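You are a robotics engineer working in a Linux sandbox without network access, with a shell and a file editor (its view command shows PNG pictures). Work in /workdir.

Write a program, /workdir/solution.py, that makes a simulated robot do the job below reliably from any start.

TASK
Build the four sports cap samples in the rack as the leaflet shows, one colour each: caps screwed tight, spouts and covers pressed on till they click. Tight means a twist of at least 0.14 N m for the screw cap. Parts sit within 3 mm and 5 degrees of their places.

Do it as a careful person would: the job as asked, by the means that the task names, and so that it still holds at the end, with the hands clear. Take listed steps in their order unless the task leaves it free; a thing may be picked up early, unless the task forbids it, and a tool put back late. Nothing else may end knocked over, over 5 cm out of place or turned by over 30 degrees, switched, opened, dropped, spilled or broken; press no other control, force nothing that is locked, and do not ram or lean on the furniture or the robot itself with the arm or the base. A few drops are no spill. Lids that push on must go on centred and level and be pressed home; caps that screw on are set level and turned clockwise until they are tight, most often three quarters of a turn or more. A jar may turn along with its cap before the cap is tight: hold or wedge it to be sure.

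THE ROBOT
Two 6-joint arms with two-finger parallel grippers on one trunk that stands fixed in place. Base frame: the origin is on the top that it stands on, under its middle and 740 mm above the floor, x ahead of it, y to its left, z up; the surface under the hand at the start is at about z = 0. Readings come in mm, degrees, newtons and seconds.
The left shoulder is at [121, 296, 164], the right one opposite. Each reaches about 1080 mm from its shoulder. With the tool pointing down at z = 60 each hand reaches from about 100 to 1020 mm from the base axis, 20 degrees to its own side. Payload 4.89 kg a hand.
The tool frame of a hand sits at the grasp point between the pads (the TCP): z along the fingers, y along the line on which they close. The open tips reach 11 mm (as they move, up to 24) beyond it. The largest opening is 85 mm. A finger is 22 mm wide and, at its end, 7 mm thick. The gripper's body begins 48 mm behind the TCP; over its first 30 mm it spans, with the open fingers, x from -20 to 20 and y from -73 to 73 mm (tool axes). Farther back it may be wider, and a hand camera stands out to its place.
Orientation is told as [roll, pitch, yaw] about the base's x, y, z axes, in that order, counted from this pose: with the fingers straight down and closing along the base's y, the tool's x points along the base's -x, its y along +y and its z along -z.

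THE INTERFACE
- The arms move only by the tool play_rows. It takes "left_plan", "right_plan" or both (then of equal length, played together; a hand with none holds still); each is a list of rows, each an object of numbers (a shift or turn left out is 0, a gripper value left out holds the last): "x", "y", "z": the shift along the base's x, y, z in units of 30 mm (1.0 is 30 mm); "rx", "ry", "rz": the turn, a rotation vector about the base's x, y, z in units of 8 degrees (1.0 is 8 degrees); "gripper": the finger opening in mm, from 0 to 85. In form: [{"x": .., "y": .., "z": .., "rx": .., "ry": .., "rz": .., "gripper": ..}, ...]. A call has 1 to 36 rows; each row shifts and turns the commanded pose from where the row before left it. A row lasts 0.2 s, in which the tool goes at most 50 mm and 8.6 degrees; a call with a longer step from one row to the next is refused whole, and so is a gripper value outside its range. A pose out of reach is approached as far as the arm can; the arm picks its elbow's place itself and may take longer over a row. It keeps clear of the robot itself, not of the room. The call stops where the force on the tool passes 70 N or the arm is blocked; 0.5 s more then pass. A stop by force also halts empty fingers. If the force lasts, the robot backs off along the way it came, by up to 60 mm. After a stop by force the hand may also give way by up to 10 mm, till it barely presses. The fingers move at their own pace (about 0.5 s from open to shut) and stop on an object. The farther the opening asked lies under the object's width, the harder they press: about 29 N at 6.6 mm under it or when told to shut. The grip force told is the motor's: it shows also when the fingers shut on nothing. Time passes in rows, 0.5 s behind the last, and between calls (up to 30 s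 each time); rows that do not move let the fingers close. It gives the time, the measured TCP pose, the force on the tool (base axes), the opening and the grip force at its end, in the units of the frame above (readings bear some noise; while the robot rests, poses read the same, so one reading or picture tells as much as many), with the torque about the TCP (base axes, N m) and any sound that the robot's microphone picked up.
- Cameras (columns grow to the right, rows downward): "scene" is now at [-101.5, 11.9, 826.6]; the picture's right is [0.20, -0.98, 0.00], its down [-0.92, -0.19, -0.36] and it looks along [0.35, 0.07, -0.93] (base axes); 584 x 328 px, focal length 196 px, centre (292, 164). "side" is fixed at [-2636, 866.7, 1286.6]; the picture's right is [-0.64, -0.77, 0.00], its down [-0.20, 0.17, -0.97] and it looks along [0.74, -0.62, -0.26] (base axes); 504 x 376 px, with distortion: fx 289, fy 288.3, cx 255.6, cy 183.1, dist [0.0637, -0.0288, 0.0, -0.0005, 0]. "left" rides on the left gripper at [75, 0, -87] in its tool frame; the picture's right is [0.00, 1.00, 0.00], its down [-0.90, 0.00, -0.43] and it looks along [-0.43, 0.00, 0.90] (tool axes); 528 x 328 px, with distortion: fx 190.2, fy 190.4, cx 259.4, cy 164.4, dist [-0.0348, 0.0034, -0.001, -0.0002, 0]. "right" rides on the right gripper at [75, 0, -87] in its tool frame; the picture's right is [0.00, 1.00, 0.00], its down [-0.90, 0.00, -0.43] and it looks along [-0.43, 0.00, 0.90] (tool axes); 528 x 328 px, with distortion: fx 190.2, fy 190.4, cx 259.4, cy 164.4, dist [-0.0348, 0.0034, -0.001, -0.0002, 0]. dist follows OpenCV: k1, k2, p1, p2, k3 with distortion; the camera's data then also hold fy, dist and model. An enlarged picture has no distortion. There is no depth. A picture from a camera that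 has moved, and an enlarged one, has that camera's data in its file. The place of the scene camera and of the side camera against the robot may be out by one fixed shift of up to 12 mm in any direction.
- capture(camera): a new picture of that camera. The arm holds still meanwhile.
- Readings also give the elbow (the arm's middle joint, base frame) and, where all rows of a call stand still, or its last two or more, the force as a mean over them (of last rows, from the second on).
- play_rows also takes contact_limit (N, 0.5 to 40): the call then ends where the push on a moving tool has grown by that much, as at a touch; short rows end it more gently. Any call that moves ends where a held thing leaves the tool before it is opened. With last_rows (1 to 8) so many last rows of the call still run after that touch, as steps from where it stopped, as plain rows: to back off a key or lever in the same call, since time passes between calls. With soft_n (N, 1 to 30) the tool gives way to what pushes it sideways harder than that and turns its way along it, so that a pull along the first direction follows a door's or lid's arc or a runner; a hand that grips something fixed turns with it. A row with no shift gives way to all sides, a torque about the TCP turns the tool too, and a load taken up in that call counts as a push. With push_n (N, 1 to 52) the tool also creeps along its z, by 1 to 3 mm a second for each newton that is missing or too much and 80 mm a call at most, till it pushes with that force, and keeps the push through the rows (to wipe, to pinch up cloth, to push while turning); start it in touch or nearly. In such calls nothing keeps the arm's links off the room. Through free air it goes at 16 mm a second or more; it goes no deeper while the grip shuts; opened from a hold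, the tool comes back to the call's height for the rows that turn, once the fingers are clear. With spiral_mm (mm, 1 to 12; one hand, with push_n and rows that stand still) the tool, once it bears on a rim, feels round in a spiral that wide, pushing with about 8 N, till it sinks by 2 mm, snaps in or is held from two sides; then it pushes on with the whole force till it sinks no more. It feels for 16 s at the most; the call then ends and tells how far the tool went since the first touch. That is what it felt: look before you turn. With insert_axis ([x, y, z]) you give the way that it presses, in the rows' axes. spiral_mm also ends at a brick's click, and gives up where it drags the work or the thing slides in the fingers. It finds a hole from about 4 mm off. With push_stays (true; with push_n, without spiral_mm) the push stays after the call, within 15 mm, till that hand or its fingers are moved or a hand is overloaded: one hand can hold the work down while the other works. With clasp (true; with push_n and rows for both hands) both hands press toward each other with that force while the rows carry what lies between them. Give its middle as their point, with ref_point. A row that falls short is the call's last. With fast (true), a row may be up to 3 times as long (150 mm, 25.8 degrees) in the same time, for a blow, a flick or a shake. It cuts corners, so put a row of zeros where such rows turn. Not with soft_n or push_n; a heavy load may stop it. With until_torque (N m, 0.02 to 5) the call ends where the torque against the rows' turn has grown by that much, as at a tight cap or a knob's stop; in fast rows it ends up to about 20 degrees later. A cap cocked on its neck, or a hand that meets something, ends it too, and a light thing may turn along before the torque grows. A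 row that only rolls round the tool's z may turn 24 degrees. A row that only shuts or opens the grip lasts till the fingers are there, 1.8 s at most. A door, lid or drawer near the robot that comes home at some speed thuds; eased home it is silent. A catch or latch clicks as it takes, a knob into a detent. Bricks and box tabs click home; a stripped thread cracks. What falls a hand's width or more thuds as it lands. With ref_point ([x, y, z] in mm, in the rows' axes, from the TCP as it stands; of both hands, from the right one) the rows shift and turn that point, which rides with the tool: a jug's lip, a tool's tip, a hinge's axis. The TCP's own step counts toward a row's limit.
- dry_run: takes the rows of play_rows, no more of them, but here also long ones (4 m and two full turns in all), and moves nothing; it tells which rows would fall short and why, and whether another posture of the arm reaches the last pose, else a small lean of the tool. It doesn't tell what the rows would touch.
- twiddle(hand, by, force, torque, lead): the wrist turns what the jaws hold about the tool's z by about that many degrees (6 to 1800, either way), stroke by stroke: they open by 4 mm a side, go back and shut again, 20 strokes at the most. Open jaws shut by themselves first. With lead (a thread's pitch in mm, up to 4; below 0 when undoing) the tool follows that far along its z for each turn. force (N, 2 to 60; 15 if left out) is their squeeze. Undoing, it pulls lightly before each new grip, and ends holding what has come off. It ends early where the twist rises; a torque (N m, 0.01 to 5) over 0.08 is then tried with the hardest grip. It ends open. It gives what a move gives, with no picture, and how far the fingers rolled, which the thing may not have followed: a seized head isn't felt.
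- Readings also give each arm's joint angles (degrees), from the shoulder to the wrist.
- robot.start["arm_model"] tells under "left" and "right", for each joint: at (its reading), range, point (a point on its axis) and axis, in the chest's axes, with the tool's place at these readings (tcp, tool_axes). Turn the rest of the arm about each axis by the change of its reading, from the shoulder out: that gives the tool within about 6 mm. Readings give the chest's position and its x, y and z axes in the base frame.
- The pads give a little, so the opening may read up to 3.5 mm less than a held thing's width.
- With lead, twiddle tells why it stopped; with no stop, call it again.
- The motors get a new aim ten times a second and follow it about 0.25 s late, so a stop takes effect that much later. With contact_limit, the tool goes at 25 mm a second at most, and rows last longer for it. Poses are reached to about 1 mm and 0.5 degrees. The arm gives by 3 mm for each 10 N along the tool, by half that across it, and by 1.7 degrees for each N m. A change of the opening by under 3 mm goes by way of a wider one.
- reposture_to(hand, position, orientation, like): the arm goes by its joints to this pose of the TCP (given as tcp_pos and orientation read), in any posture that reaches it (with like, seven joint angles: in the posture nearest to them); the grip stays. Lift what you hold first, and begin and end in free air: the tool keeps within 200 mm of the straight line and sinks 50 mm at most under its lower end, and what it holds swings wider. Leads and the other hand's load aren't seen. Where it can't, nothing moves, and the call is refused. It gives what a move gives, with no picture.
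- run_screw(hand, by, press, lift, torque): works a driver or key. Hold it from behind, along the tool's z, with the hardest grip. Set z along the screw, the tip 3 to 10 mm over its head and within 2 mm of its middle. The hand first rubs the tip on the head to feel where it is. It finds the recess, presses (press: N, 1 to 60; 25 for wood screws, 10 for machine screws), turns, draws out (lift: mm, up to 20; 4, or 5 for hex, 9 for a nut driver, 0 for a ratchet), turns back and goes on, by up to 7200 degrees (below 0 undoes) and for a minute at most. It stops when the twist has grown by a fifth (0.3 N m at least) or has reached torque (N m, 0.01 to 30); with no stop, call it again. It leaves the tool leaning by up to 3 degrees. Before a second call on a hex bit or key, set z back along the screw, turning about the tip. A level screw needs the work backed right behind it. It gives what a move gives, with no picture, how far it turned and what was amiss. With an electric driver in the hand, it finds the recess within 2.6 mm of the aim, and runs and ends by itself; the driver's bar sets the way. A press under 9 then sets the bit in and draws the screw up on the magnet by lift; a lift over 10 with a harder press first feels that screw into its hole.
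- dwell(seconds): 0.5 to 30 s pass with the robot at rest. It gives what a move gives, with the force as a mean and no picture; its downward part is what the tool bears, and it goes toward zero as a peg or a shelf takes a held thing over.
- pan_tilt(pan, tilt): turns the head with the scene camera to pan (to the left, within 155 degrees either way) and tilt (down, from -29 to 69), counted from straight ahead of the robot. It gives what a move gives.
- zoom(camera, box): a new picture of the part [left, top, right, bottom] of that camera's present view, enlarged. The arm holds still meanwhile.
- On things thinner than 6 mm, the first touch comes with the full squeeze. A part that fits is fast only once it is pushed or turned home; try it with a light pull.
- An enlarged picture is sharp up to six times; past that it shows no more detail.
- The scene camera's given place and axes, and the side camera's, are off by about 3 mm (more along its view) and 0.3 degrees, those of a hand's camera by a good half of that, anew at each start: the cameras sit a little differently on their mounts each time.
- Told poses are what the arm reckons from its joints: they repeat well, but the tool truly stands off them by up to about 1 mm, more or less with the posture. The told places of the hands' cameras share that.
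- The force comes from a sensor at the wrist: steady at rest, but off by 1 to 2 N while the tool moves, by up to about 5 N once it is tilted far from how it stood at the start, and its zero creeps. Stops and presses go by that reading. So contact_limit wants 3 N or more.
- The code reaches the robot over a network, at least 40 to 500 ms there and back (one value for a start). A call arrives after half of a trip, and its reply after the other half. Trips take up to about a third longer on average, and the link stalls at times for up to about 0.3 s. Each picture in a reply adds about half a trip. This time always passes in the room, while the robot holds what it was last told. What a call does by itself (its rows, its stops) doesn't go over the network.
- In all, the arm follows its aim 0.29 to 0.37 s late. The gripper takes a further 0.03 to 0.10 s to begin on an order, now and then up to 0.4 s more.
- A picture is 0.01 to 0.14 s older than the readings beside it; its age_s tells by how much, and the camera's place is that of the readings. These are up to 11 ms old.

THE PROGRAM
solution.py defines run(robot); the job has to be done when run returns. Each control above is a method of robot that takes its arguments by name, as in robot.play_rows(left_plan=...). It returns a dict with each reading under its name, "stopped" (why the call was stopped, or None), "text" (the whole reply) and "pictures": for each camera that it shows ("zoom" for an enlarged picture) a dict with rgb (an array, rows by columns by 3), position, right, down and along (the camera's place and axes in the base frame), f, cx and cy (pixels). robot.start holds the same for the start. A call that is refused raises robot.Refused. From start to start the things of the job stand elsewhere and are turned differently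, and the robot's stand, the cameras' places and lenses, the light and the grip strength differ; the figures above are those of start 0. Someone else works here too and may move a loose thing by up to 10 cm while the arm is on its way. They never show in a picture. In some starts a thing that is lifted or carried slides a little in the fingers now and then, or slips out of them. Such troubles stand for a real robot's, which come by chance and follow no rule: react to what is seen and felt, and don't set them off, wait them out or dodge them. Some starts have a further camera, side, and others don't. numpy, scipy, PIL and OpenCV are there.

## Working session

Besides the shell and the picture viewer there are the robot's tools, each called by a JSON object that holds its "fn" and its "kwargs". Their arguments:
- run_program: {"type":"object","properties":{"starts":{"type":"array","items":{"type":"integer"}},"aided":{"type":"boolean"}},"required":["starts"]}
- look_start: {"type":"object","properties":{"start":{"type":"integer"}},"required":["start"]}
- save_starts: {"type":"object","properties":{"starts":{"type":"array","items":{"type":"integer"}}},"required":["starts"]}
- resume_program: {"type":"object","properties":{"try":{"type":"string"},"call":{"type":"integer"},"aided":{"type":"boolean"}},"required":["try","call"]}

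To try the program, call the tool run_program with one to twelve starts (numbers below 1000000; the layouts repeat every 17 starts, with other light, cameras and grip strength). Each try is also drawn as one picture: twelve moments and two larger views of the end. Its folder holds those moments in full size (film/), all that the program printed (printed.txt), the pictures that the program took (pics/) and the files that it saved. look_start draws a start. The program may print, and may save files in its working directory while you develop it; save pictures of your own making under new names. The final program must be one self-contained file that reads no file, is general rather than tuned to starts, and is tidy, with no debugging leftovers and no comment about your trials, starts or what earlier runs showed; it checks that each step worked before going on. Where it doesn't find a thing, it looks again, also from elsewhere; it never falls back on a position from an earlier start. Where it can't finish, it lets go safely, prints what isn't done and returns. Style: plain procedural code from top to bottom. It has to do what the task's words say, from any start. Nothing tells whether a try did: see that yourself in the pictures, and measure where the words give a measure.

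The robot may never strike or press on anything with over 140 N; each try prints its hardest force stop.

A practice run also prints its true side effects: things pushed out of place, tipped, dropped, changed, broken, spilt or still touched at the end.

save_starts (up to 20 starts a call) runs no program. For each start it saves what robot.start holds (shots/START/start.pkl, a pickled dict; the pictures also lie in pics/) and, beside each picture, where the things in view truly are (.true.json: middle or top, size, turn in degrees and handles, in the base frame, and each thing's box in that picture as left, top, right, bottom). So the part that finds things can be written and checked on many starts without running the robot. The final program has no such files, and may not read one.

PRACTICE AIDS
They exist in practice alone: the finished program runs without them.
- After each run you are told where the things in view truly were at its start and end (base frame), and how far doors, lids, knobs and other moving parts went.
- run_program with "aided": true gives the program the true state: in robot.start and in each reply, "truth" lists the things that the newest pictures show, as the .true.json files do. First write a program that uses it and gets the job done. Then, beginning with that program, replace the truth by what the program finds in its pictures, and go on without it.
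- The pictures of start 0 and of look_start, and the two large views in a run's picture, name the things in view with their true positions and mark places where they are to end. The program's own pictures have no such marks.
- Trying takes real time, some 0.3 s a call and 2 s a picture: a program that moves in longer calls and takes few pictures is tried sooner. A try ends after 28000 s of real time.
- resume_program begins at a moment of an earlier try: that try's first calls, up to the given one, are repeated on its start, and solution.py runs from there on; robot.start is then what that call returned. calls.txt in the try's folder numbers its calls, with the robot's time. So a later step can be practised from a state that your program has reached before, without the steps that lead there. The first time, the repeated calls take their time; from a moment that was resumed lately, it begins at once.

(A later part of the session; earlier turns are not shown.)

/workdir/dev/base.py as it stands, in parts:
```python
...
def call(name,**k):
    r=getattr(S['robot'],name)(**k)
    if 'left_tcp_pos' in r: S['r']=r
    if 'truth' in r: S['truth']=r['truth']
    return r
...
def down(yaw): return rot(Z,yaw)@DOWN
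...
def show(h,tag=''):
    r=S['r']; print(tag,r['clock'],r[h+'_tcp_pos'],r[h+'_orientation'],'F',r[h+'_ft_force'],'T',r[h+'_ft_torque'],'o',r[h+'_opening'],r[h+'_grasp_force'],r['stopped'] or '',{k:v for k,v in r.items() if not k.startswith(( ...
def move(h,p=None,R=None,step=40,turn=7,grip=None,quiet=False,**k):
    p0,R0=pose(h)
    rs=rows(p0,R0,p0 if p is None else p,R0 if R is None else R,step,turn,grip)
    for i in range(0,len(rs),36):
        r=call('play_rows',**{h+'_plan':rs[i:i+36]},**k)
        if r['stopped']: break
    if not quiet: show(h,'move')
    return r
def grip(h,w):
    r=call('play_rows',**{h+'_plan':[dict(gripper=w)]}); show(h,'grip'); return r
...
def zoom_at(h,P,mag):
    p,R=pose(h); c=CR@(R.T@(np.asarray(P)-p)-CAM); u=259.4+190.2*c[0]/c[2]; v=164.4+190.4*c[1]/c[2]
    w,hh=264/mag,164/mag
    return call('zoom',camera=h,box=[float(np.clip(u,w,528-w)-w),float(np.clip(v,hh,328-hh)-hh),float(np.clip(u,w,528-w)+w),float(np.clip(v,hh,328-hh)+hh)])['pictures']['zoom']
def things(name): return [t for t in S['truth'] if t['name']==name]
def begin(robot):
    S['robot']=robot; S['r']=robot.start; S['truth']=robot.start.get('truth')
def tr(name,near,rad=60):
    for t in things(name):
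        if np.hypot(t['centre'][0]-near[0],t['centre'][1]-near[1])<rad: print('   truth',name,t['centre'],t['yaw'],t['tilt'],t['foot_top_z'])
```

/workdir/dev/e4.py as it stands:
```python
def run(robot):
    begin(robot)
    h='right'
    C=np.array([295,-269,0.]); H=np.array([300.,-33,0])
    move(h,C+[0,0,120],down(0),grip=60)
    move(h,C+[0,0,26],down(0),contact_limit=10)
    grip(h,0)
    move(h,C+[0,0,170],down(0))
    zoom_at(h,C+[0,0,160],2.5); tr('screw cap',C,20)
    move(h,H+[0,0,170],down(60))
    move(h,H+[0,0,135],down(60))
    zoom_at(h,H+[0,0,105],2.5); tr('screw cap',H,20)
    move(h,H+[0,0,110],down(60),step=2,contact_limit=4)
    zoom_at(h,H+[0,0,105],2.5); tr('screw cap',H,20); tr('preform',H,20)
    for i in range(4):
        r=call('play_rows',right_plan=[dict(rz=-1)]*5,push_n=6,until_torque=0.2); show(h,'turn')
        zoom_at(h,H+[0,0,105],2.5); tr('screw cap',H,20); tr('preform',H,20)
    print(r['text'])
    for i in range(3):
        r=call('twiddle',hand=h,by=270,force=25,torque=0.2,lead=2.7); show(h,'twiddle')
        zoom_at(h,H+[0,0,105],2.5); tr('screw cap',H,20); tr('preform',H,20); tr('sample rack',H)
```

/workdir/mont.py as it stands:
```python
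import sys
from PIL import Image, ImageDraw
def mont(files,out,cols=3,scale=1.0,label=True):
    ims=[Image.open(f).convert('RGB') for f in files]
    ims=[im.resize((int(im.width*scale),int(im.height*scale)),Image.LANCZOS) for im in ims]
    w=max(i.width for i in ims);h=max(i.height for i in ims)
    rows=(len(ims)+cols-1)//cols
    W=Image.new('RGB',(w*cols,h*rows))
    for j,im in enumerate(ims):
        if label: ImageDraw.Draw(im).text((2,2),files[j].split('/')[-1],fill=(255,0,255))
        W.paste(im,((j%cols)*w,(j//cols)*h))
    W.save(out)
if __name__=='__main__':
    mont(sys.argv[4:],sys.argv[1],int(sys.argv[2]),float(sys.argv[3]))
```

{"fn": "resume_program", "kwargs": {"try": "006_start4", "call": 26, "aided": true}}

```text
start 4: the program ran to its end; ended at 59 s after 24 calls; force stops 0; side effects: sc red preform is still touched; picture: runs/007_start4/film.png
truly, at the start (base frame, mm): sample rack middle [300.0, 0.0, 21.0], turned -90.0 degrees; preform middle [334.0, 301.0, 24.0], turned -86.0 degrees; preform middle [326.0, 402.0, 24.0], turned -86.0 degrees; preform middle [338.0, 251.0, 24.0], turned -86.0 degrees; preform middle [330.0, 352.0, 24.0], turned -86.0 degrees; screw cap middle [273.0, -390.0, 17.0], turned 83.0 degrees; spout middle [287.0, -441.0, 9.0], turned 75.0 degrees; dust cover middle [392.0, -36.0, 12.0], turned 179.0 degrees; screw cap middle [162.0, -112.0, 17.0], turned 166.0 degrees; spout middle [106.0, -230.0, 9.0], turned -82.0 degrees; screw cap middle [295.0, -269.0, 17.0], turned -122.0 degrees; dust cover middle [220.0, 59.0, 12.0], turned 144.0 degrees; screw cap middle [217.0, -201.0, 17.0], turned 47.0 degrees; spout middle [288.0, -202.0, 9.0], turned 6.0 degrees; dust cover middle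 [350.0, -326.0, 12.0], turned 66.0 degrees; leaflet middle [580.0, 8.0, 133.0], turned -80.0 degrees
truly, at the end (base frame, mm): sample rack middle [300.0, 0.0, 21.0], turned -90.0 degrees; preform middle [334.0, 301.0, 24.0], turned -86.0 degrees; preform middle [326.0, 402.0, 24.0], turned -86.0 degrees; preform middle [301.0, -32.0, 55.0], turned 85.0 degrees; preform middle [330.0, 352.0, 24.0], turned -86.0 degrees; screw cap middle [273.0, -390.0, 17.0], turned 83.0 degrees; spout middle [287.0, -441.0, 9.0], turned 75.0 degrees; dust cover middle [392.0, -36.0, 12.0], turned 179.0 degrees; screw cap middle [162.0, -112.0, 17.0], turned 166.0 degrees; spout middle [106.0, -230.0, 9.0], turned -82.0 degrees; dust cover middle [204.0, -292.0, 12.0], turned 116.0 degrees; screw cap middle [261.0, -318.0, 17.0], turned -122.0 degrees; spout middle [157.0, -52.0, 9.0], turned 97.0 degrees; dust cover middle [220.0, 59.0, 12.0], turned 144.0 degrees; screw cap middle [217.0, -201.0, 17.0], turned 47.0 degrees; dust cover middle [350.0, -326.0, 12.0], turned 66.0 degrees
ool changed by as much as was asked; the commanded pose now lies on the row's line, as far along as the tool got"}
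   truth preform [300.0, -33.0, 55.0] -121.0 0 [8.0, 101.0]
turn 46.2 [301.1, -32.1, 124.2] [-0.2, 0.0, 20.0] F [-0.8, -1.2, 8.2] T [0.07, 0.05, 0.01] o 0.0 16.3  
   truth preform [300.0, -32.0, 54.0] -159.0 0 [8.0, 101.0]
turn 48.1 [301.0, -32.0, 124.2] [-0.2, 0.0, -19.9] F [-1.2, -1.0, 8.3] T [0.08, 0.07, 0.02] o 0.0 16.0  
   truth preform [300.0, -32.0, 54.0] 161.0 1 [8.0, 101.0]
turn 49.9 [300.6, -32.4, 124.3] [0.1, 0.0, -60.1] F [0.0, -0.6, 5.0] T [0.01, 0.04, 0.02] o 0.0 16.3  
   truth preform [300.0, -32.0, 55.0] 122.0 1 [8.0, 101.0]
turn 51.7 [301.0, -32.6, 124.2] [0.1, -0.1, -100.1] F [-1.4, -1.6, 7.6] T [0.04, 0.0, 0.04] o 0.0 16.0  
   truth preform [301.0, -32.0, 54.0] 85.0 1 [8.0, 101.0]
clock: 51.7
left_tcp_pos: [400.9, 299.5, 250.6]
left_orientation: [0.0, 0.1, 0.2]
left_ft_force: [-0.7, 0.4, 0.0]
left_ft_torque: [-0.05, -0.1, -0.01]
left_opening: 44.9
left_grasp_force: 0.1
left_joint angles: [-2.3, -20.6, 0.0, 120.7, 100.0, 90.0, -2.1]
left_elbow: [-89.0, 407.0, 561.9]
right_tcp_pos: [301.0, -32.6, 124.2]
right_orientation: [0.1, -0.1, -100.1]
right_ft_force: [-1.4, -1.6, 7.6]
right_ft_torque: [0.04, 0.0, 0.04]
right_opening: 0.0
right_grasp_force: 16.0
right_joint angles: [41.1, 1.8, 0.0, 122.7, 124.5, 90.1, 141.1]
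right_elbow: [66.0, -406.0, 588.9]
right joints allow a turn about the tool's z of: [30.0, -310.0]
chest position: [0.1, -0.1, 164.0]
chest axes: [[1.0, 0.0, 0.0001], [0.0, 1.0, 0.0], [-0.0001, 0.0, 1.0]]
head pan, tilt: [-5.9, 62.3]
twiddle 54.0 [300.6, -32.6, 124.5] [0.1, -0.1, -100.1] F [0.0, -0.8, 0.7] T [0.07, -0.01, 0.01] o 0.0 19.0 the jaws are shut, and hold nothing {'fingers rolled': 0.0, 'strokes': 0}
   truth preform [301.0, -32.0, 55.0] 85.0 1 [8.0, 101.0]
   truth sample rack [300.0, 0.0, 21.0] -90.0 0 [0.0, 42.0]
twiddle 56.4 [300.6, -32.6, 124.5] [0.1, -0.1, -100.1] F [-0.1, -1.0, 0.8] T [0.1, -0.01, 0.01] o 0.0 19.0 the jaws are shut, and hold nothing {'fingers rolled': 0.0, 'strokes': 0}
   truth preform [301.0, -32.0, 55.0] 85.0 1 [8.0, 101.0]
   truth sample rack [300.0, 0.0, 21.0] -90.0 0 [0.0, 42.0]
twiddle 58.7 [300.6, -32.6, 124.5] [0.1, -0.1, -100.1] F [0.0, -1.0, 0.6] T [0.11, -0.01, 0.0] o 0.0 18.7 the jaws are shut, and hold nothing {'fingers rolled': 0.0, 'strokes': 0}
   truth preform [301.0, -32.0, 55.0] 85.0 1 [8.0, 101.0]
   truth sample rack [300.0, 0.0, 21.0] -90.0 0 [0.0, 42.0]
```

```bash
cd /workdir; d=$(ls -d runs/* | tail -1); cut -c1-420 $d/printed.txt | grep -v '^left\|^right_[tofge]\|^chest'
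```

```text
move 31.4 [294.1, -268.6, 120.6] [-0.2, 0.0, 0.2] F [0.2, -0.6, 0.0] T [0.11, 0.01, 0.01] o 60.0 0.0  
move 35.9 [295.1, -269.0, 26.3] [0.0, 0.1, -0.3] F [0.0, -0.7, 0.1] T [0.08, 0.0, 0.01] o 60.0 0.1  
grip 37.1 [295.1, -269.1, 26.3] [0.4, 0.0, -0.3] F [-0.1, -0.7, 0.1] T [0.09, -0.03, 0.0] o 0.0 19.6  
move 38.6 [294.9, -268.8, 170.2] [0.0, -0.3, 0.1] F [0.0, -0.6, -0.1] T [0.1, 0.0, 0.0] o 0.0 19.5  
move 41.2 [300.0, -33.4, 169.1] [-0.4, 0.3, 60.1] F [0.1, -0.9, 0.1] T [0.13, 0.0, 0.0] o 0.0 19.2  
move 42.1 [300.7, -33.4, 135.7] [0.4, 0.0, 60.0] F [0.5, -0.4, 0.3] T [0.06, 0.05, 0.01] o 0.0 19.1  
move 44.4 [300.0, -32.3, 124.3] [0.2, -0.1, 60.0] F [0.3, -0.8, 1.0] T [0.09, 0.03, 0.0] o 0.0 16.2 stopped in row 8 (right hand): the force on the tool changed by as much as was asked; the commanded pose now lies on the row's line, as far along as the tool got {'stopped in row 8 (right hand)': "the force on the tool changed by as much as was asked; the commanded pose now lies on the row's line, as far along as the t
   truth preform [300.0, -33.0, 55.0] -121.0 0 [8.0, 101.0]
turn 46.2 [301.1, -32.1, 124.2] [-0.2, 0.0, 20.0] F [-0.8, -1.2, 8.2] T [0.07, 0.05, 0.01] o 0.0 16.3  
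   truth preform [300.0, -32.0, 54.0] -159.0 0 [8.0, 101.0]
turn 48.1 [301.0, -32.0, 124.2] [-0.2, 0.0, -19.9] F [-1.2, -1.0, 8.3] T [0.08, 0.07, 0.02] o 0.0 16.0  
   truth preform [300.0, -32.0, 54.0] 161.0 1 [8.0, 101.0]
turn 49.9 [300.6, -32.4, 124.3] [0.1, 0.0, -60.1] F [0.0, -0.6, 5.0] T [0.01, 0.04, 0.02] o 0.0 16.3  
   truth preform [300.0, -32.0, 55.0] 122.0 1 [8.0, 101.0]
turn 51.7 [301.0, -32.6, 124.2] [0.1, -0.1, -100.1] F [-1.4, -1.6, 7.6] T [0.04, 0.0, 0.04] o 0.0 16.0  
   truth preform [301.0, -32.0, 54.0] 85.0 1 [8.0, 101.0]
clock: 51.7
right_joint angles: [41.1, 1.8, 0.0, 122.7, 124.5, 90.1, 141.1]
right joints allow a turn about the tool's z of: [30.0, -310.0]
head pan, tilt: [-5.9, 62.3]
twiddle 54.0 [300.6, -32.6, 124.5] [0.1, -0.1, -100.1] F [0.0, -0.8, 0.7] T [0.07, -0.01, 0.01] o 0.0 19.0 the jaws are shut, and hold nothing {'fingers rolled': 0.0, 'strokes': 0}
   truth preform [301.0, -32.0, 55.0] 85.0 1 [8.0, 101.0]
   truth sample rack [300.0, 0.0, 21.0] -90.0 0 [0.0, 42.0]
twiddle 56.4 [300.6, -32.6, 124.5] [0.1, -0.1, -100.1] F [-0.1, -1.0, 0.8] T [0.1, -0.01, 0.01] o 0.0 19.0 the jaws are shut, and hold nothing {'fingers rolled': 0.0, 'strokes': 0}
   truth preform [301.0, -32.0, 55.0] 85.0 1 [8.0, 101.0]
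   truth sample rack [300.0, 0.0, 21.0] -90.0 0 [0.0, 42.0]
twiddle 58.7 [300.6, -32.6, 124.5] [0.1, -0.1, -100.1] F [0.0, -1.0, 0.6] T [0.11, -0.01, 0.0] o 0.0 18.7 the jaws are shut, and hold nothing {'fingers rolled': 0.0, 'strokes': 0}
   truth preform [301.0, -32.0, 55.0] 85.0 1 [8.0, 101.0]
   truth sample rack [300.0, 0.0, 21.0] -90.0 0 [0.0, 42.0]
```

```bash
cd /workdir; cat >> dev/base.py <<'E'
def nearest(name,P):
    t=min(things(name),key=lambda t:np.hypot(t['centre'][0]-P[0],t['centre'][1]-P[1])); return np.array([*t['centre'][:2],0.])
E
sed -i "s/,{k:v for k,v in r.items() if not k.startswith(('left_','right_','chest','head','left joints','right joints'))/,{k:v for k,v in r.items() if not k.startswith(('left_','right_','chest','head','left joints','right joints','stopped'))/; s/r\['stopped'\] or ''/(r['stopped'] or '')[:110]/" dev/base.py
python3 - <<'E'
s=open('/workdir/dev/e4.py').read()
s=s.replace("    move(h,C+[0,0,26]","    call('capture',camera=h); C=nearest('screw cap',C); print(C)\n    move(h,C+[0,0,120],down(0))\n    move(h,C+[0,0,26]").replace("    print(r['text'])\n","")
open('/workdir/dev/e4.py','w').write(s)
E
cat dev/base.py dev/e4.py > solution.py
```

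```text
(no output)
```

{"fn": "resume_program", "kwargs": {"try": "006_start4", "call": 26, "aided": true}}

```text
start 4: the program ran to its end; ended at 60 s after 26 calls; force stops 0; side effects: sc red preform is still touched; picture: runs/008_start4/film.png
truly, at the start (base frame, mm): sample rack middle [300.0, 0.0, 21.0], turned -90.0 degrees; preform middle [334.0, 301.0, 24.0], turned -86.0 degrees; preform middle [326.0, 402.0, 24.0], turned -86.0 degrees; preform middle [338.0, 251.0, 24.0], turned -86.0 degrees; preform middle [330.0, 352.0, 24.0], turned -86.0 degrees; screw cap middle [273.0, -390.0, 17.0], turned 83.0 degrees; spout middle [287.0, -441.0, 9.0], turned 75.0 degrees; dust cover middle [392.0, -36.0, 12.0], turned 179.0 degrees; screw cap middle [162.0, -112.0, 17.0], turned 166.0 degrees; spout middle [106.0, -230.0, 9.0], turned -82.0 degrees; screw cap middle [295.0, -269.0, 17.0], turned -122.0 degrees; dust cover middle [220.0, 59.0, 12.0], turned 144.0 degrees; screw cap middle [217.0, -201.0, 17.0], turned 47.0 degrees; spout middle [288.0, -202.0, 9.0], turned 6.0 degrees; dust cover middle [350.0, -326.0, 12.0], turned 66.0 degrees; leaflet middle [580.0, 8.0, 133.0], turned -80.0 degrees
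truly, at the end (base frame, mm): sample rack middle [300.0, 0.0, 21.0], turned -90.0 degrees; preform middle [334.0, 301.0, 24.0], turned -86.0 degrees; preform middle [326.0, 402.0, 24.0], turned -86.0 degrees; preform middle [301.0, -33.0, 55.0], turned 88.0 degrees; preform middle [330.0, 352.0, 24.0], turned -86.0 degrees; screw cap middle [273.0, -390.0, 17.0], turned 83.0 degrees; spout middle [287.0, -441.0, 9.0], turned 75.0 degrees; dust cover middle [392.0, -36.0, 12.0], turned 179.0 degrees; screw cap middle [162.0, -112.0, 17.0], turned 166.0 degrees; spout middle [106.0, -230.0, 9.0], turned -82.0 degrees; dust cover middle [204.0, -292.0, 12.0], turned 116.0 degrees; screw cap middle [261.0, -318.0, 17.0], turned -122.0 degrees; spout middle [157.0, -52.0, 9.0], turned 97.0 degrees; dust cover middle [220.0, 59.0, 12.0], turned 144.0 degrees; screw cap middle [217.0, -201.0, 17.0], turned 47.0 degrees; spout middle [288.0, -202.0, 9.0], turned 6.0 degrees
6, 0.2] T [0.1, 0.02, 0.01] o 60.0 0.0  
[ 295. -269.    0.]
move 32.4 [295.3, -268.2, 120.3] [0.0, 0.1, -0.3] F [-0.1, -0.7, -0.1] T [0.11, -0.03, 0.0] o 60.0 0.0  
move 36.9 [294.5, -269.3, 25.6] [0.5, 0.1, 0.2] F [0.2, -0.7, 0.5] T [0.1, 0.02, 0.0] o 60.0 0.0  
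grip 38.2 [294.5, -269.3, 25.7] [0.5, 0.0, 0.2] F [0.5, -0.4, 0.3] T [0.06, 0.05, 0.0] o 0.0 19.3  
move 39.7 [295.2, -269.3, 169.7] [0.0, -0.5, 0.1] F [0.0, 0.0, -0.1] T [-0.01, -0.01, 0.0] o 0.0 19.2  
move 42.3 [300.1, -31.9, 169.6] [-0.4, 0.6, 60.1] F [0.0, -0.7, -0.1] T [0.1, -0.02, 0.01] o 0.0 19.1  
move 43.2 [300.0, -33.2, 135.7] [0.1, -0.2, 60.0] F [-0.2, -0.3, 0.3] T [0.04, -0.03, 0.01] o 0.0 18.7  
move 45.4 [300.3, -33.1, 124.2] [0.1, -0.3, 60.0] F [-0.2, -0.7, 1.2] T [0.09, -0.01, 0.01] o 0.0 16.2 stopped in row 8 (right hand): the force on the tool changed by as much as was asked; the commanded pose now l 
   truth preform [300.0, -33.0, 55.0] -121.0 0 [8.0, 101.0]
turn 47.2 [300.7, -33.2, 124.1] [0.1, 0.0, 19.7] F [-0.3, -1.4, 8.2] T [-0.02, 0.12, 0.03] o 0.0 16.4  
   truth preform [300.0, -32.0, 54.0] -155.0 1 [8.0, 101.0]
turn 49.0 [300.3, -33.1, 124.2] [0.0, 0.1, -20.2] F [-0.8, -1.4, 5.1] T [0.09, 0.07, 0.01] o 0.0 16.4  
   truth preform [300.0, -32.0, 55.0] 166.0 1 [8.0, 101.0]
turn 50.8 [300.6, -32.7, 124.2] [0.3, 0.1, -60.1] F [-1.0, -0.9, 7.5] T [0.09, -0.01, 0.01] o 0.0 18.8  
   truth preform [301.0, -32.0, 55.0] 126.0 2 [7.0, 102.0]
turn 52.6 [300.3, -33.4, 124.1] [0.3, 0.2, -100.1] F [-0.4, -0.4, 7.0] T [0.07, 0.07, 0.01] o 0.0 19.1  
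   truth preform [301.0, -33.0, 55.0] 88.0 2 [7.0, 102.0]
twiddle 55.0 [299.5, -33.2, 124.6] [0.3, 0.1, -100.1] F [-0.1, -0.4, 0.5] T [0.06, -0.02, 0.01] o 0.0 19.0 the jaws are shut, and hold nothing {'fingers rolled': 0.0, 'strokes': 0}
   truth preform [301.0, -33.0, 55.0] 88.0 2 [7.0, 102.0]
   truth sample rack [300.0, 0.0, 21.0] -90.0 0 [0.0, 42.0]
twiddle 57.3 [299.5, -33.2, 124.6] [0.3, 0.1, -100.1] F [0.3, -0.5, 0.5] T [0.07, 0.04, 0.01] o 0.0 19.3 the jaws are shut, and hold nothing {'fingers rolled': 0.0, 'strokes': 0}
   truth preform [301.0, -33.0, 55.0] 88.0 2 [7.0, 102.0]
   truth sample rack [300.0, 0.0, 21.0] -90.0 0 [0.0, 42.0]
twiddle 59.6 [299.5, -33.2, 124.6] [0.3, 0.1, -100.1] F [0.3, -0.7, 0.3] T [0.11, 0.03, 0.02] o 0.0 19.1 the jaws are shut, and hold nothing {'fingers rolled': 0.0, 'strokes': 0}
   truth preform [301.0, -33.0, 55.0] 88.0 2 [7.0, 102.0]
   truth sample rack [300.0, 0.0, 21.0] -90.0 0 [0.0, 42.0]
```

```bash
cd /workdir; d=$(ls -d runs/* | tail -1); head -22 $d/printed.txt | cut -c1-320
```

```text
move 31.4 [294.0, -269.2, 120.4] [-0.2, 0.0, 0.2] F [0.3, -0.6, 0.2] T [0.1, 0.02, 0.01] o 60.0 0.0  
[ 295. -269.    0.]
move 32.4 [295.3, -268.2, 120.3] [0.0, 0.1, -0.3] F [-0.1, -0.7, -0.1] T [0.11, -0.03, 0.0] o 60.0 0.0  
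move 36.9 [294.5, -269.3, 25.6] [0.5, 0.1, 0.2] F [0.2, -0.7, 0.5] T [0.1, 0.02, 0.0] o 60.0 0.0  
grip 38.2 [294.5, -269.3, 25.7] [0.5, 0.0, 0.2] F [0.5, -0.4, 0.3] T [0.06, 0.05, 0.0] o 0.0 19.3  
move 39.7 [295.2, -269.3, 169.7] [0.0, -0.5, 0.1] F [0.0, 0.0, -0.1] T [-0.01, -0.01, 0.0] o 0.0 19.2  
move 42.3 [300.1, -31.9, 169.6] [-0.4, 0.6, 60.1] F [0.0, -0.7, -0.1] T [0.1, -0.02, 0.01] o 0.0 19.1  
move 43.2 [300.0, -33.2, 135.7] [0.1, -0.2, 60.0] F [-0.2, -0.3, 0.3] T [0.04, -0.03, 0.01] o 0.0 18.7  
move 45.4 [300.3, -33.1, 124.2] [0.1, -0.3, 60.0] F [-0.2, -0.7, 1.2] T [0.09, -0.01, 0.01] o 0.0 16.2 stopped in row 8 (right hand): the force on the tool changed by as much as was asked; the commanded pose now l 
   truth preform [300.0, -33.0, 55.0] -121.0 0 [8.0, 101.0]
turn 47.2 [300.7, -33.2, 124.1] [0.1, 0.0, 19.7] F [-0.3, -1.4, 8.2] T [-0.02, 0.12, 0.03] o 0.0 16.4  
   truth preform [300.0, -32.0, 54.0] -155.0 1 [8.0, 101.0]
turn 49.0 [300.3, -33.1, 124.2] [0.0, 0.1, -20.2] F [-0.8, -1.4, 5.1] T [0.09, 0.07, 0.01] o 0.0 16.4  
   truth preform [300.0, -32.0, 55.0] 166.0 1 [8.0, 101.0]
turn 50.8 [300.6, -32.7, 124.2] [0.3, 0.1, -60.1] F [-1.0, -0.9, 7.5] T [0.09, -0.01, 0.01] o 0.0 18.8  
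   truth preform [301.0, -32.0, 55.0] 126.0 2 [7.0, 102.0]
turn 52.6 [300.3, -33.4, 124.1] [0.3, 0.2, -100.1] F [-0.4, -0.4, 7.0] T [0.07, 0.07, 0.01] o 0.0 19.1  
   truth preform [301.0, -33.0, 55.0] 88.0 2 [7.0, 102.0]
twiddle 55.0 [299.5, -33.2, 124.6] [0.3, 0.1, -100.1] F [-0.1, -0.4, 0.5] T [0.06, -0.02, 0.01] o 0.0 19.0 the jaws are shut, and hold nothing {'fingers rolled': 0.0, 'strokes': 0}
   truth preform [301.0, -33.0, 55.0] 88.0 2 [7.0, 102.0]
   truth sample rack [300.0, 0.0, 21.0] -90.0 0 [0.0, 42.0]
twiddle 57.3 [299.5, -33.2, 124.6] [0.3, 0.1, -100.1] F [0.3, -0.5, 0.5] T [0.07, 0.04, 0.01] o 0.0 19.3 the jaws are shut, and hold nothing {'fingers rolled': 0.0, 'strokes': 0}
```

```bash
cd /workdir; cat >> dev/base.py <<'E'
def pick(h,name,C,z,w,yaw=0):
    C=np.array([C[0],C[1],0.])
    for k in range(3):
        move(h,C+[0,0,120],down(yaw),grip=w,quiet=True)
        call('capture',camera=h); C=nearest(name,C)
        move(h,C+[0,0,70],down(yaw),quiet=True)
        move(h,C+[0,0,z],down(yaw),contact_limit=10)
        if grip(h,0)[h+'_opening']>5: break
    move(h,C+[0,0,190],down(yaw),quiet=True)
    return C
E
cat > dev/e4.py <<'E'
def run(robot):
    begin(robot)
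    h='right'
    H=np.array([300.,-33,0])
    C=pick(h,'screw cap',[295,-269],26,55)
    zoom_at(h,C+[0,0,180],2.5); tr('screw cap',C,20)
    move(h,H+[0,0,170],down(60))
    move(h,H+[0,0,135],down(60))
    zoom_at(h,H+[0,0,105],2.5); tr('screw cap',H,20)
    move(h,H+[0,0,105],down(60),step=2,contact_limit=4)
    zoom_at(h,H+[0,0,105],2.5); tr('screw cap',H,20); tr('preform',H,20)
    for i in range(4):
        r=call('play_rows',right_plan=[dict(rz=-1)]*5,push_n=6,until_torque=0.2); show(h,'turn')
        zoom_at(h,H+[0,0,105],2.5); tr('screw cap',H,20); tr('preform',H,20)
    for i in range(3):
        r=call('twiddle',hand=h,by=270,force=25,torque=0.2,lead=2.7); show(h,'twiddle')
        zoom_at(h,H+[0,0,105],2.5); tr('screw cap',H,20); tr('preform',H,20); tr('sample rack',H)
E
cat dev/base.py dev/e4.py > solution.py
```

```text
(no output)
```

{"fn": "resume_program", "kwargs": {"try": "006_start4", "call": 26, "aided": true}}

```text
start 4: the program ran to its end; ended at 67 s after 36 calls; force stops 0; side effects: sc red preform is still touched; picture: runs/009_start4/film.png
truly, at the start (base frame, mm): sample rack middle [300.0, 0.0, 21.0], turned -90.0 degrees; preform middle [334.0, 301.0, 24.0], turned -86.0 degrees; preform middle [326.0, 402.0, 24.0], turned -86.0 degrees; preform middle [338.0, 251.0, 24.0], turned -86.0 degrees; preform middle [330.0, 352.0, 24.0], turned -86.0 degrees; screw cap middle [273.0, -390.0, 17.0], turned 83.0 degrees; spout middle [287.0, -441.0, 9.0], turned 75.0 degrees; dust cover middle [392.0, -36.0, 12.0], turned 179.0 degrees; screw cap middle [162.0, -112.0, 17.0], turned 166.0 degrees; spout middle [106.0, -230.0, 9.0], turned -82.0 degrees; screw cap middle [295.0, -269.0, 17.0], turned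 -122.0 degrees; dust cover middle [220.0, 59.0, 12.0], turned 144.0 degrees; screw cap middle [217.0, -201.0, 17.0], turned 47.0 degrees; spout middle [288.0, -202.0, 9.0], turned 6.0 degrees; dust cover middle [350.0, -326.0, 12.0], turned 66.0 degrees; leaflet middle [580.0, 8.0, 133.0], turned -80.0 degrees
truly, at the end (base frame, mm): sample rack middle [300.0, 0.0, 21.0], turned -90.0 degrees; preform middle [334.0, 301.0, 24.0], turned -86.0 degrees; preform middle [326.0, 402.0, 24.0], turned -86.0 degrees; preform middle [301.0, -33.0, 55.0], turned 97.0 degrees; preform middle [330.0, 352.0, 24.0], turned -86.0 degrees; screw cap middle [273.0, -390.0, 17.0], turned 83.0 degrees; spout middle [287.0, -441.0, 9.0], turned 75.0 degrees; dust cover middle [392.0, -36.0, 12.0], turned 179.0 degrees; screw cap middle [162.0, -112.0, 17.0], turned 166.0 degrees; spout middle [106.0, -230.0, 9.0], turned -82.0 degrees; dust cover middle [204.0, -292.0, 12.0], turned 116.0 degrees; screw cap middle [261.0, -318.0, 17.0], turned -122.0 degrees; spout middle [157.0, -52.0, 9.0], turned 97.0 degrees; dust cover middle [220.0, 59.0, 12.0], turned 144.0 degrees; screw cap middle [217.0, -201.0, 17.0], turned 47.0 degrees; spout middle [288.0, -202.0, 9.0], turned 6.0 degrees
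1, 0.1, 0.1] F [0.0, -0.5, 0.1] T [0.07, -0.02, 0.0] o 0.0 20.5  
move 44.2 [261.0, -317.9, 84.2] [-0.1, 0.1, 0.1] F [0.3, -1.0, 0.4] T [0.14, 0.03, 0.01] o 55.2 0.0  {'right hand out of reach, approached as far as the arm can': "row 1 (row 1: the arm would meet the robot's body; short by 29.0 mm and 0.0 degrees)"}
grip 45.5 [261.0, -317.9, 84.2] [0.3, 0.1, 0.1] F [0.0, -0.8, 0.1] T [0.12, -0.01, 0.0] o 0.0 20.9  
   truth screw cap [261.0, -318.0, 17.0] -122.0 0 [0.0, 34.0]
move 49.6 [300.6, -32.4, 169.7] [0.0, 0.0, 59.9] F [0.2, -0.9, 0.0] T [0.12, 0.02, 0.01] o 0.0 21.7  
move 50.5 [299.4, -33.1, 135.5] [0.0, 0.0, 59.9] F [0.2, -0.5, 0.2] T [0.07, 0.01, 0.01] o 0.0 20.7  
move 52.8 [300.4, -33.1, 124.2] [0.0, -0.1, 59.9] F [0.2, -1.0, 0.6] T [0.11, 0.02, 0.01] o 0.0 16.1 stopped in row 8 (right hand): the force on the tool changed by as much as was asked; the commanded pose now l 
   truth preform [300.0, -33.0, 55.0] -121.0 0 [8.0, 101.0]
turn 54.6 [300.3, -33.1, 124.1] [-0.2, -0.1, 20.3] F [-0.4, -1.4, 5.1] T [0.04, 0.06, 0.01] o 0.0 15.9  
   truth preform [300.0, -32.0, 54.0] -154.0 1 [8.0, 101.0]
turn 56.4 [300.3, -33.4, 124.2] [0.0, -0.1, -20.0] F [-0.3, -1.0, 5.0] T [0.12, 0.05, 0.02] o 0.0 20.6  
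   truth preform [300.0, -32.0, 55.0] 171.0 2 [7.0, 102.0]
turn 58.2 [300.1, -33.2, 124.3] [0.1, 0.0, -59.9] F [-0.8, -1.3, 5.3] T [0.1, 0.01, 0.03] o 0.0 21.0  
   truth preform [301.0, -32.0, 55.0] 133.0 2 [7.0, 102.0]
turn 60.2 [300.1, -33.3, 124.2] [0.3, 0.0, -99.9] F [-0.4, -1.2, 5.5] T [0.1, 0.03, 0.02] o 0.0 21.0  
   truth preform [301.0, -33.0, 55.0] 97.0 2 [7.0, 102.0]
twiddle 62.5 [300.2, -33.3, 124.4] [0.3, 0.0, -99.9] F [0.0, -0.7, 0.5] T [0.06, 0.02, 0.01] o 0.0 20.9 the jaws are shut, and hold nothing {'fingers rolled': 0.0, 'strokes': 0}
   truth preform [301.0, -33.0, 55.0] 97.0 2 [7.0, 102.0]
   truth sample rack [300.0, 0.0, 21.0] -90.0 0 [0.0, 42.0]
twiddle 64.8 [300.2, -33.3, 124.4] [0.3, 0.0, -99.9] F [-0.2, -0.7, 0.6] T [0.08, -0.01, 0.01] o 0.0 21.1 the jaws are shut, and hold nothing {'fingers rolled': 0.0, 'strokes': 0}
   truth preform [301.0, -33.0, 55.0] 97.0 2 [7.0, 102.0]
   truth sample rack [300.0, 0.0, 21.0] -90.0 0 [0.0, 42.0]
twiddle 67.1 [300.2, -33.3, 124.4] [0.3, 0.0, -99.9] F [-0.2, -0.9, 0.4] T [0.11, -0.01, 0.0] o 0.0 21.2 the jaws are shut, and hold nothing {'fingers rolled': 0.0, 'strokes': 0}
   truth preform [301.0, -33.0, 55.0] 97.0 2 [7.0, 102.0]
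   truth sample rack [300.0, 0.0, 21.0] -90.0 0 [0.0, 42.0]
```

```bash
cd /workdir; d=$(ls -d runs/* | tail -1); head -18 $d/printed.txt | cut -c1-220; python3 mont.py pics/a.png 3 1 $(ls $d/pics/*zoom.png | tail -10 | sed -n '1,4p;7p;10p')
```

```text
move 35.1 [295.1, -269.3, 25.7] [0.3, -0.3, 0.1] F [0.1, -0.7, 0.2] T [0.11, 0.02, 0.0] o 55.2 0.0  
grip 36.4 [295.1, -269.3, 25.7] [0.3, -0.3, 0.1] F [0.1, -0.6, 0.0] T [0.09, 0.01, 0.0] o 0.0 19.7  
move 39.8 [262.7, -315.9, 70.1] [-0.1, 0.1, 0.1] F [-0.2, -0.5, 0.4] T [0.06, -0.03, 0.0] o 55.7 0.1  {'right hand out of reach, approached as far as the arm can': "row 1 (row 1: the arm would meet the robot's body; shor
grip 41.0 [262.7, -315.8, 70.1] [-0.1, 0.1, 0.1] F [0.0, -0.5, 0.1] T [0.07, -0.02, 0.0] o 0.0 20.5  
move 44.2 [261.0, -317.9, 84.2] [-0.1, 0.1, 0.1] F [0.3, -1.0, 0.4] T [0.14, 0.03, 0.01] o 55.2 0.0  {'right hand out of reach, approached as far as the arm can': "row 1 (row 1: the arm would meet the robot's body; short
grip 45.5 [261.0, -317.9, 84.2] [0.3, 0.1, 0.1] F [0.0, -0.8, 0.1] T [0.12, -0.01, 0.0] o 0.0 20.9  
   truth screw cap [261.0, -318.0, 17.0] -122.0 0 [0.0, 34.0]
move 49.6 [300.6, -32.4, 169.7] [0.0, 0.0, 59.9] F [0.2, -0.9, 0.0] T [0.12, 0.02, 0.01] o 0.0 21.7  
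move 50.5 [299.4, -33.1, 135.5] [0.0, 0.0, 59.9] F [0.2, -0.5, 0.2] T [0.07, 0.01, 0.01] o 0.0 20.7  
move 52.8 [300.4, -33.1, 124.2] [0.0, -0.1, 59.9] F [0.2, -1.0, 0.6] T [0.11, 0.02, 0.01] o 0.0 16.1 stopped in row 8 (right hand): the force on the tool changed by as much as was asked; the commanded pose now l 
   truth preform [300.0, -33.0, 55.0] -121.0 0 [8.0, 101.0]
turn 54.6 [300.3, -33.1, 124.1] [-0.2, -0.1, 20.3] F [-0.4, -1.4, 5.1] T [0.04, 0.06, 0.01] o 0.0 15.9  
   truth preform [300.0, -32.0, 54.0] -154.0 1 [8.0, 101.0]
turn 56.4 [300.3, -33.4, 124.2] [0.0, -0.1, -20.0] F [-0.3, -1.0, 5.0] T [0.12, 0.05, 0.02] o 0.0 20.6  
   truth preform [300.0, -32.0, 55.0] 171.0 2 [7.0, 102.0]
turn 58.2 [300.1, -33.2, 124.3] [0.1, 0.0, -59.9] F [-0.8, -1.3, 5.3] T [0.1, 0.01, 0.03] o 0.0 21.0  
   truth preform [301.0, -32.0, 55.0] 133.0 2 [7.0, 102.0]
turn 60.2 [300.1, -33.3, 124.2] [0.3, 0.0, -99.9] F [-0.4, -1.2, 5.5] T [0.1, 0.03, 0.02] o 0.0 21.0  
```

View /workdir/pics/a.png

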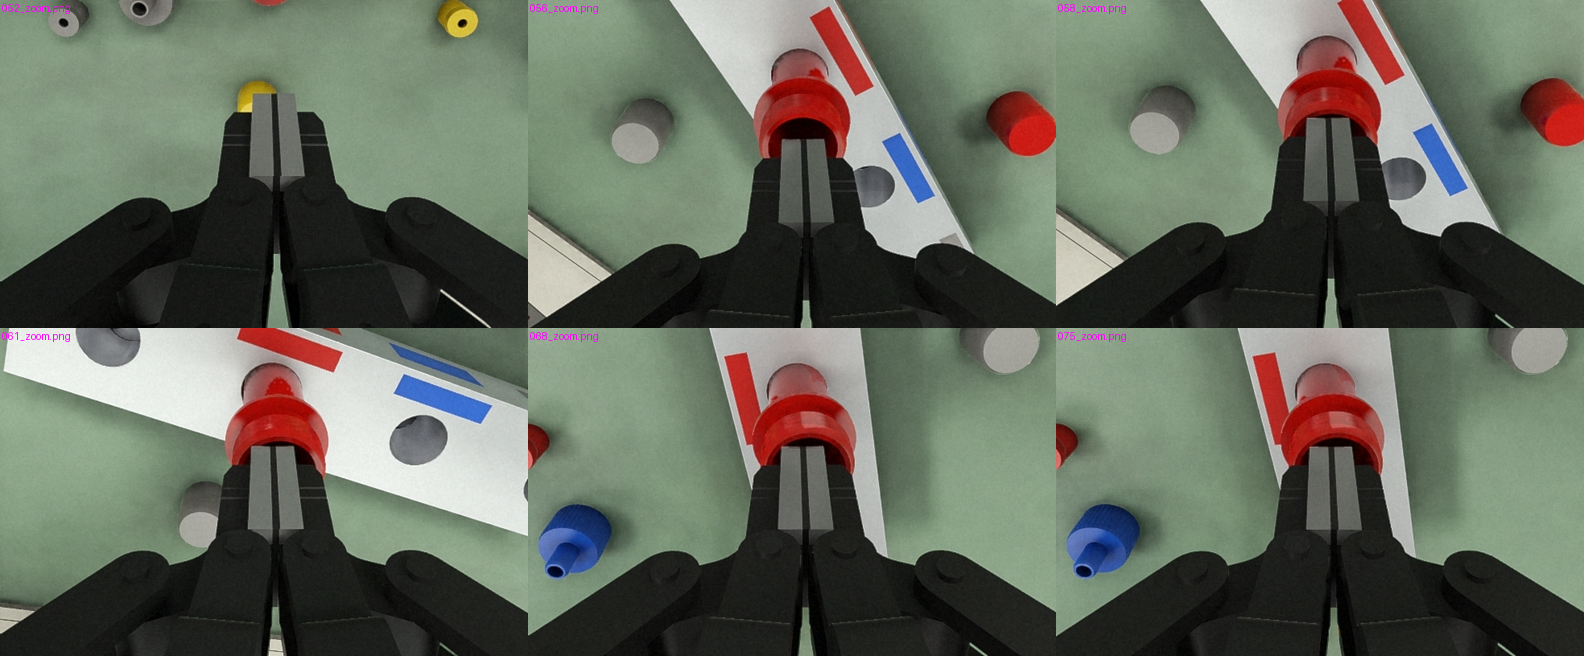

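```bash
cd /workdir; sed -i "s/\[295,-269\],26,55/[162,-112],26,55/" dev/e4.py; cat dev/base.py dev/e4.py > solution.py
```

```text
(no output)
```

{"fn": "resume_program", "kwargs": {"try": "006_start4", "call": 26, "aided": true}}

```text
start 4: the program ran to its end; ended at 136 s after 31 calls; force stops 0; side effects: none; picture: runs/010_start4/film.png
truly, at the start (base frame, mm): sample rack middle [300.0, 0.0, 21.0], turned -90.0 degrees; preform middle [334.0, 301.0, 24.0], turned -86.0 degrees; preform middle [326.0, 402.0, 24.0], turned -86.0 degrees; preform middle [338.0, 251.0, 24.0], turned -86.0 degrees; preform middle [330.0, 352.0, 24.0], turned -86.0 degrees; screw cap middle [273.0, -390.0, 17.0], turned 83.0 degrees; spout middle [287.0, -441.0, 9.0], turned 75.0 degrees; dust cover middle [392.0, -36.0, 12.0], turned 179.0 degrees; screw cap middle [162.0, -112.0, 17.0], turned 166.0 degrees; spout middle [106.0, -230.0, 9.0], turned -82.0 degrees; screw cap middle [295.0, -269.0, 17.0], turned -122.0 degrees; dust cover middle [220.0, 59.0, 12.0], turned 144.0 degrees; screw cap middle [217.0, -201.0, 17.0], turned 47.0 degrees; spout middle [288.0, -202.0, 9.0], turned 6.0 degrees; dust cover middle [350.0, -326.0, 12.0], turned 66.0 degrees; leaflet middle [580.0, 8.0, 133.0], turned -80.0 degrees
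truly, at the end (base frame, mm): sample rack middle [300.0, 0.0, 21.0], turned -90.0 degrees; preform middle [334.0, 301.0, 24.0], turned -86.0 degrees; preform middle [326.0, 402.0, 24.0], turned -86.0 degrees; preform middle [300.0, -33.0, 55.0], turned 75.0 degrees; preform middle [330.0, 352.0, 24.0], turned -86.0 degrees; screw cap middle [273.0, -390.0, 17.0], turned 83.0 degrees; spout middle [287.0, -441.0, 9.0], turned 75.0 degrees; dust cover middle [392.0, -36.0, 12.0], turned 179.0 degrees; screw cap middle [300.0, -33.0, 102.0], turned -24.0 degrees; spout middle [106.0, -230.0, 9.0], turned -82.0 degrees; dust cover middle [204.0, -292.0, 12.0], turned 116.0 degrees; screw cap middle [295.0, -269.0, 17.0], turned -122.0 degrees; spout middle [157.0, -52.0, 9.0], turned 97.0 degrees; dust cover middle [220.0, 59.0, 12.0], turned 144.0 degrees; screw cap middle [217.0, -201.0, 17.0], turned 47.0 degrees; spout middle [288.0, -202.0, 9.0], turned 6.0 degrees
 [300.9, -33.7, 170.5] [0.1, 0.3, 60.0] F [0.0, -0.6, 0.3] T [0.09, -0.02, 0.01] o 32.4 25.6  
move 48.9 [299.4, -32.6, 135.5] [-0.2, -0.4, 60.0] F [0.1, -0.9, 0.1] T [0.12, -0.01, 0.02] o 32.4 25.8  
   truth screw cap [300.0, -33.0, 127.0] -134.0 0 [110.0, 144.0]
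move 52.8 [299.8, -32.4, 110.0] [0.1, 0.3, 60.0] F [0.2, -0.9, 0.7] T [0.12, -0.02, 0.0] o 32.4 25.7 stopped in row 16 (right hand): the force on the tool changed by as much as was asked; the commanded pose now  
   truth screw cap [300.0, -32.0, 102.0] -134.0 0 [84.0, 119.0]
   truth preform [300.0, -33.0, 55.0] -121.0 0 [8.0, 101.0]
turn 54.6 [299.8, -32.0, 109.9] [0.0, 0.1, 20.3] F [0.0, -1.5, 7.1] T [0.01, -0.02, 0.04] o 32.4 25.4  
   truth screw cap [300.0, -32.0, 101.0] -174.0 0 [84.0, 118.0]
   truth preform [300.0, -32.0, 54.0] -156.0 0 [8.0, 101.0]
turn 56.5 [299.4, -32.1, 109.9] [0.3, -0.1, -19.8] F [0.5, -0.9, 4.4] T [0.05, -0.05, 0.01] o 32.4 25.8  
   truth screw cap [300.0, -32.0, 101.0] 146.0 0 [84.0, 119.0]
   truth preform [300.0, -32.0, 54.0] 167.0 0 [8.0, 101.0]
turn 58.3 [299.3, -32.5, 109.9] [0.2, 0.0, -59.9] F [0.5, -0.6, 4.5] T [0.12, -0.05, 0.01] o 32.4 26.0  
   truth screw cap [300.0, -33.0, 101.0] 106.0 0 [84.0, 119.0]
   truth preform [300.0, -32.0, 54.0] 127.0 0 [8.0, 101.0]
turn 60.3 [299.6, -32.1, 109.9] [0.2, 0.0, -99.9] F [0.2, -1.4, 5.3] T [-0.05, -0.05, 0.01] o 32.4 25.8  
   truth screw cap [300.0, -33.0, 101.0] 66.0 0 [84.0, 119.0]
   truth preform [300.0, -32.0, 54.0] 87.0 0 [8.0, 101.0]
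twiddle 88.5 [298.0, -31.4, 108.8] [0.3, -0.5, -10.0] F [0.1, -0.7, 0.0] T [0.09, 0.01, 0.0] o 48.8 0.1  {'fingers rolled': 270.0, 'strokes': 3}
   truth screw cap [300.0, -33.0, 102.0] 156.0 0 [85.0, 119.0]
   truth preform [300.0, -33.0, 55.0] -9.0 0 [8.0, 101.0]
   truth sample rack [300.0, 0.0, 21.0] -90.0 0 [0.0, 42.0]
twiddle 107.7 [297.4, -32.1, 109.0] [0.3, 0.3, -100.0] F [0.0, -0.8, -0.1] T [0.11, -0.01, -0.01] o 49.2 0.1  {'fingers rolled': 270.0, 'strokes': 3}
   truth screw cap [301.0, -33.0, 102.0] -115.0 0 [85.0, 119.0]
   truth preform [300.0, -33.0, 55.0] -137.0 0 [8.0, 101.0]
   truth sample rack [300.0, 0.0, 21.0] -90.0 0 [0.0, 42.0]
twiddle 136.2 [297.9, -32.5, 108.7] [0.7, -0.7, -9.8] F [-0.4, -0.6, 0.2] T [0.09, -0.06, 0.0] o 49.2 0.0  {'fingers rolled': 270.0, 'strokes': 3}
   truth screw cap [300.0, -33.0, 102.0] -24.0 0 [84.0, 119.0]
   truth preform [300.0, -33.0, 55.0] 75.0 0 [8.0, 101.0]
   truth sample rack [300.0, 0.0, 21.0] -90.0 0 [0.0, 42.0]
```

```bash
cd /workdir; d=$(ls -d runs/* | tail -1); head -14 $d/printed.txt | cut -c1-220; python3 mont.py pics/a.png 3 1 $(ls $d/pics/*zoom.png | tail -10 | sed -n '1,4p;7p;10p')
```

```text
move 36.2 [162.8, -112.1, 26.1] [0.1, -0.3, 0.2] F [-0.1, -0.4, 0.2] T [0.05, -0.03, 0.01] o 55.2 0.0  
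grip 37.5 [162.7, -112.1, 25.9] [0.1, -0.3, 0.2] F [-0.1, -0.8, 0.0] T [0.11, -0.02, 0.01] o 0.0 19.7  
move 42.4 [126.7, -159.3, 26.0] [-0.2, 0.1, 0.2] F [0.2, -0.7, 0.3] T [0.1, 0.02, 0.01] o 55.7 0.2  
grip 43.7 [126.7, -159.3, 26.0] [-0.1, 0.1, 0.2] F [0.1, -0.6, 0.3] T [0.08, 0.0, 0.01] o 32.4 25.9  
   truth screw cap [128.0, -160.0, 181.0] 165.0 0 [164.0, 198.0]
move 48.0 [300.9, -33.7, 170.5] [0.1, 0.3, 60.0] F [0.0, -0.6, 0.3] T [0.09, -0.02, 0.01] o 32.4 25.6  
move 48.9 [299.4, -32.6, 135.5] [-0.2, -0.4, 60.0] F [0.1, -0.9, 0.1] T [0.12, -0.01, 0.02] o 32.4 25.8  
   truth screw cap [300.0, -33.0, 127.0] -134.0 0 [110.0, 144.0]
move 52.8 [299.8, -32.4, 110.0] [0.1, 0.3, 60.0] F [0.2, -0.9, 0.7] T [0.12, -0.02, 0.0] o 32.4 25.7 stopped in row 16 (right hand): the force on the tool changed by as much as was asked; the commanded pose now  
   truth screw cap [300.0, -32.0, 102.0] -134.0 0 [84.0, 119.0]
   truth preform [300.0, -33.0, 55.0] -121.0 0 [8.0, 101.0]
turn 54.6 [299.8, -32.0, 109.9] [0.0, 0.1, 20.3] F [0.0, -1.5, 7.1] T [0.01, -0.02, 0.04] o 32.4 25.4  
   truth screw cap [300.0, -32.0, 101.0] -174.0 0 [84.0, 118.0]
   truth preform [300.0, -32.0, 54.0] -156.0 0 [8.0, 101.0]
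```

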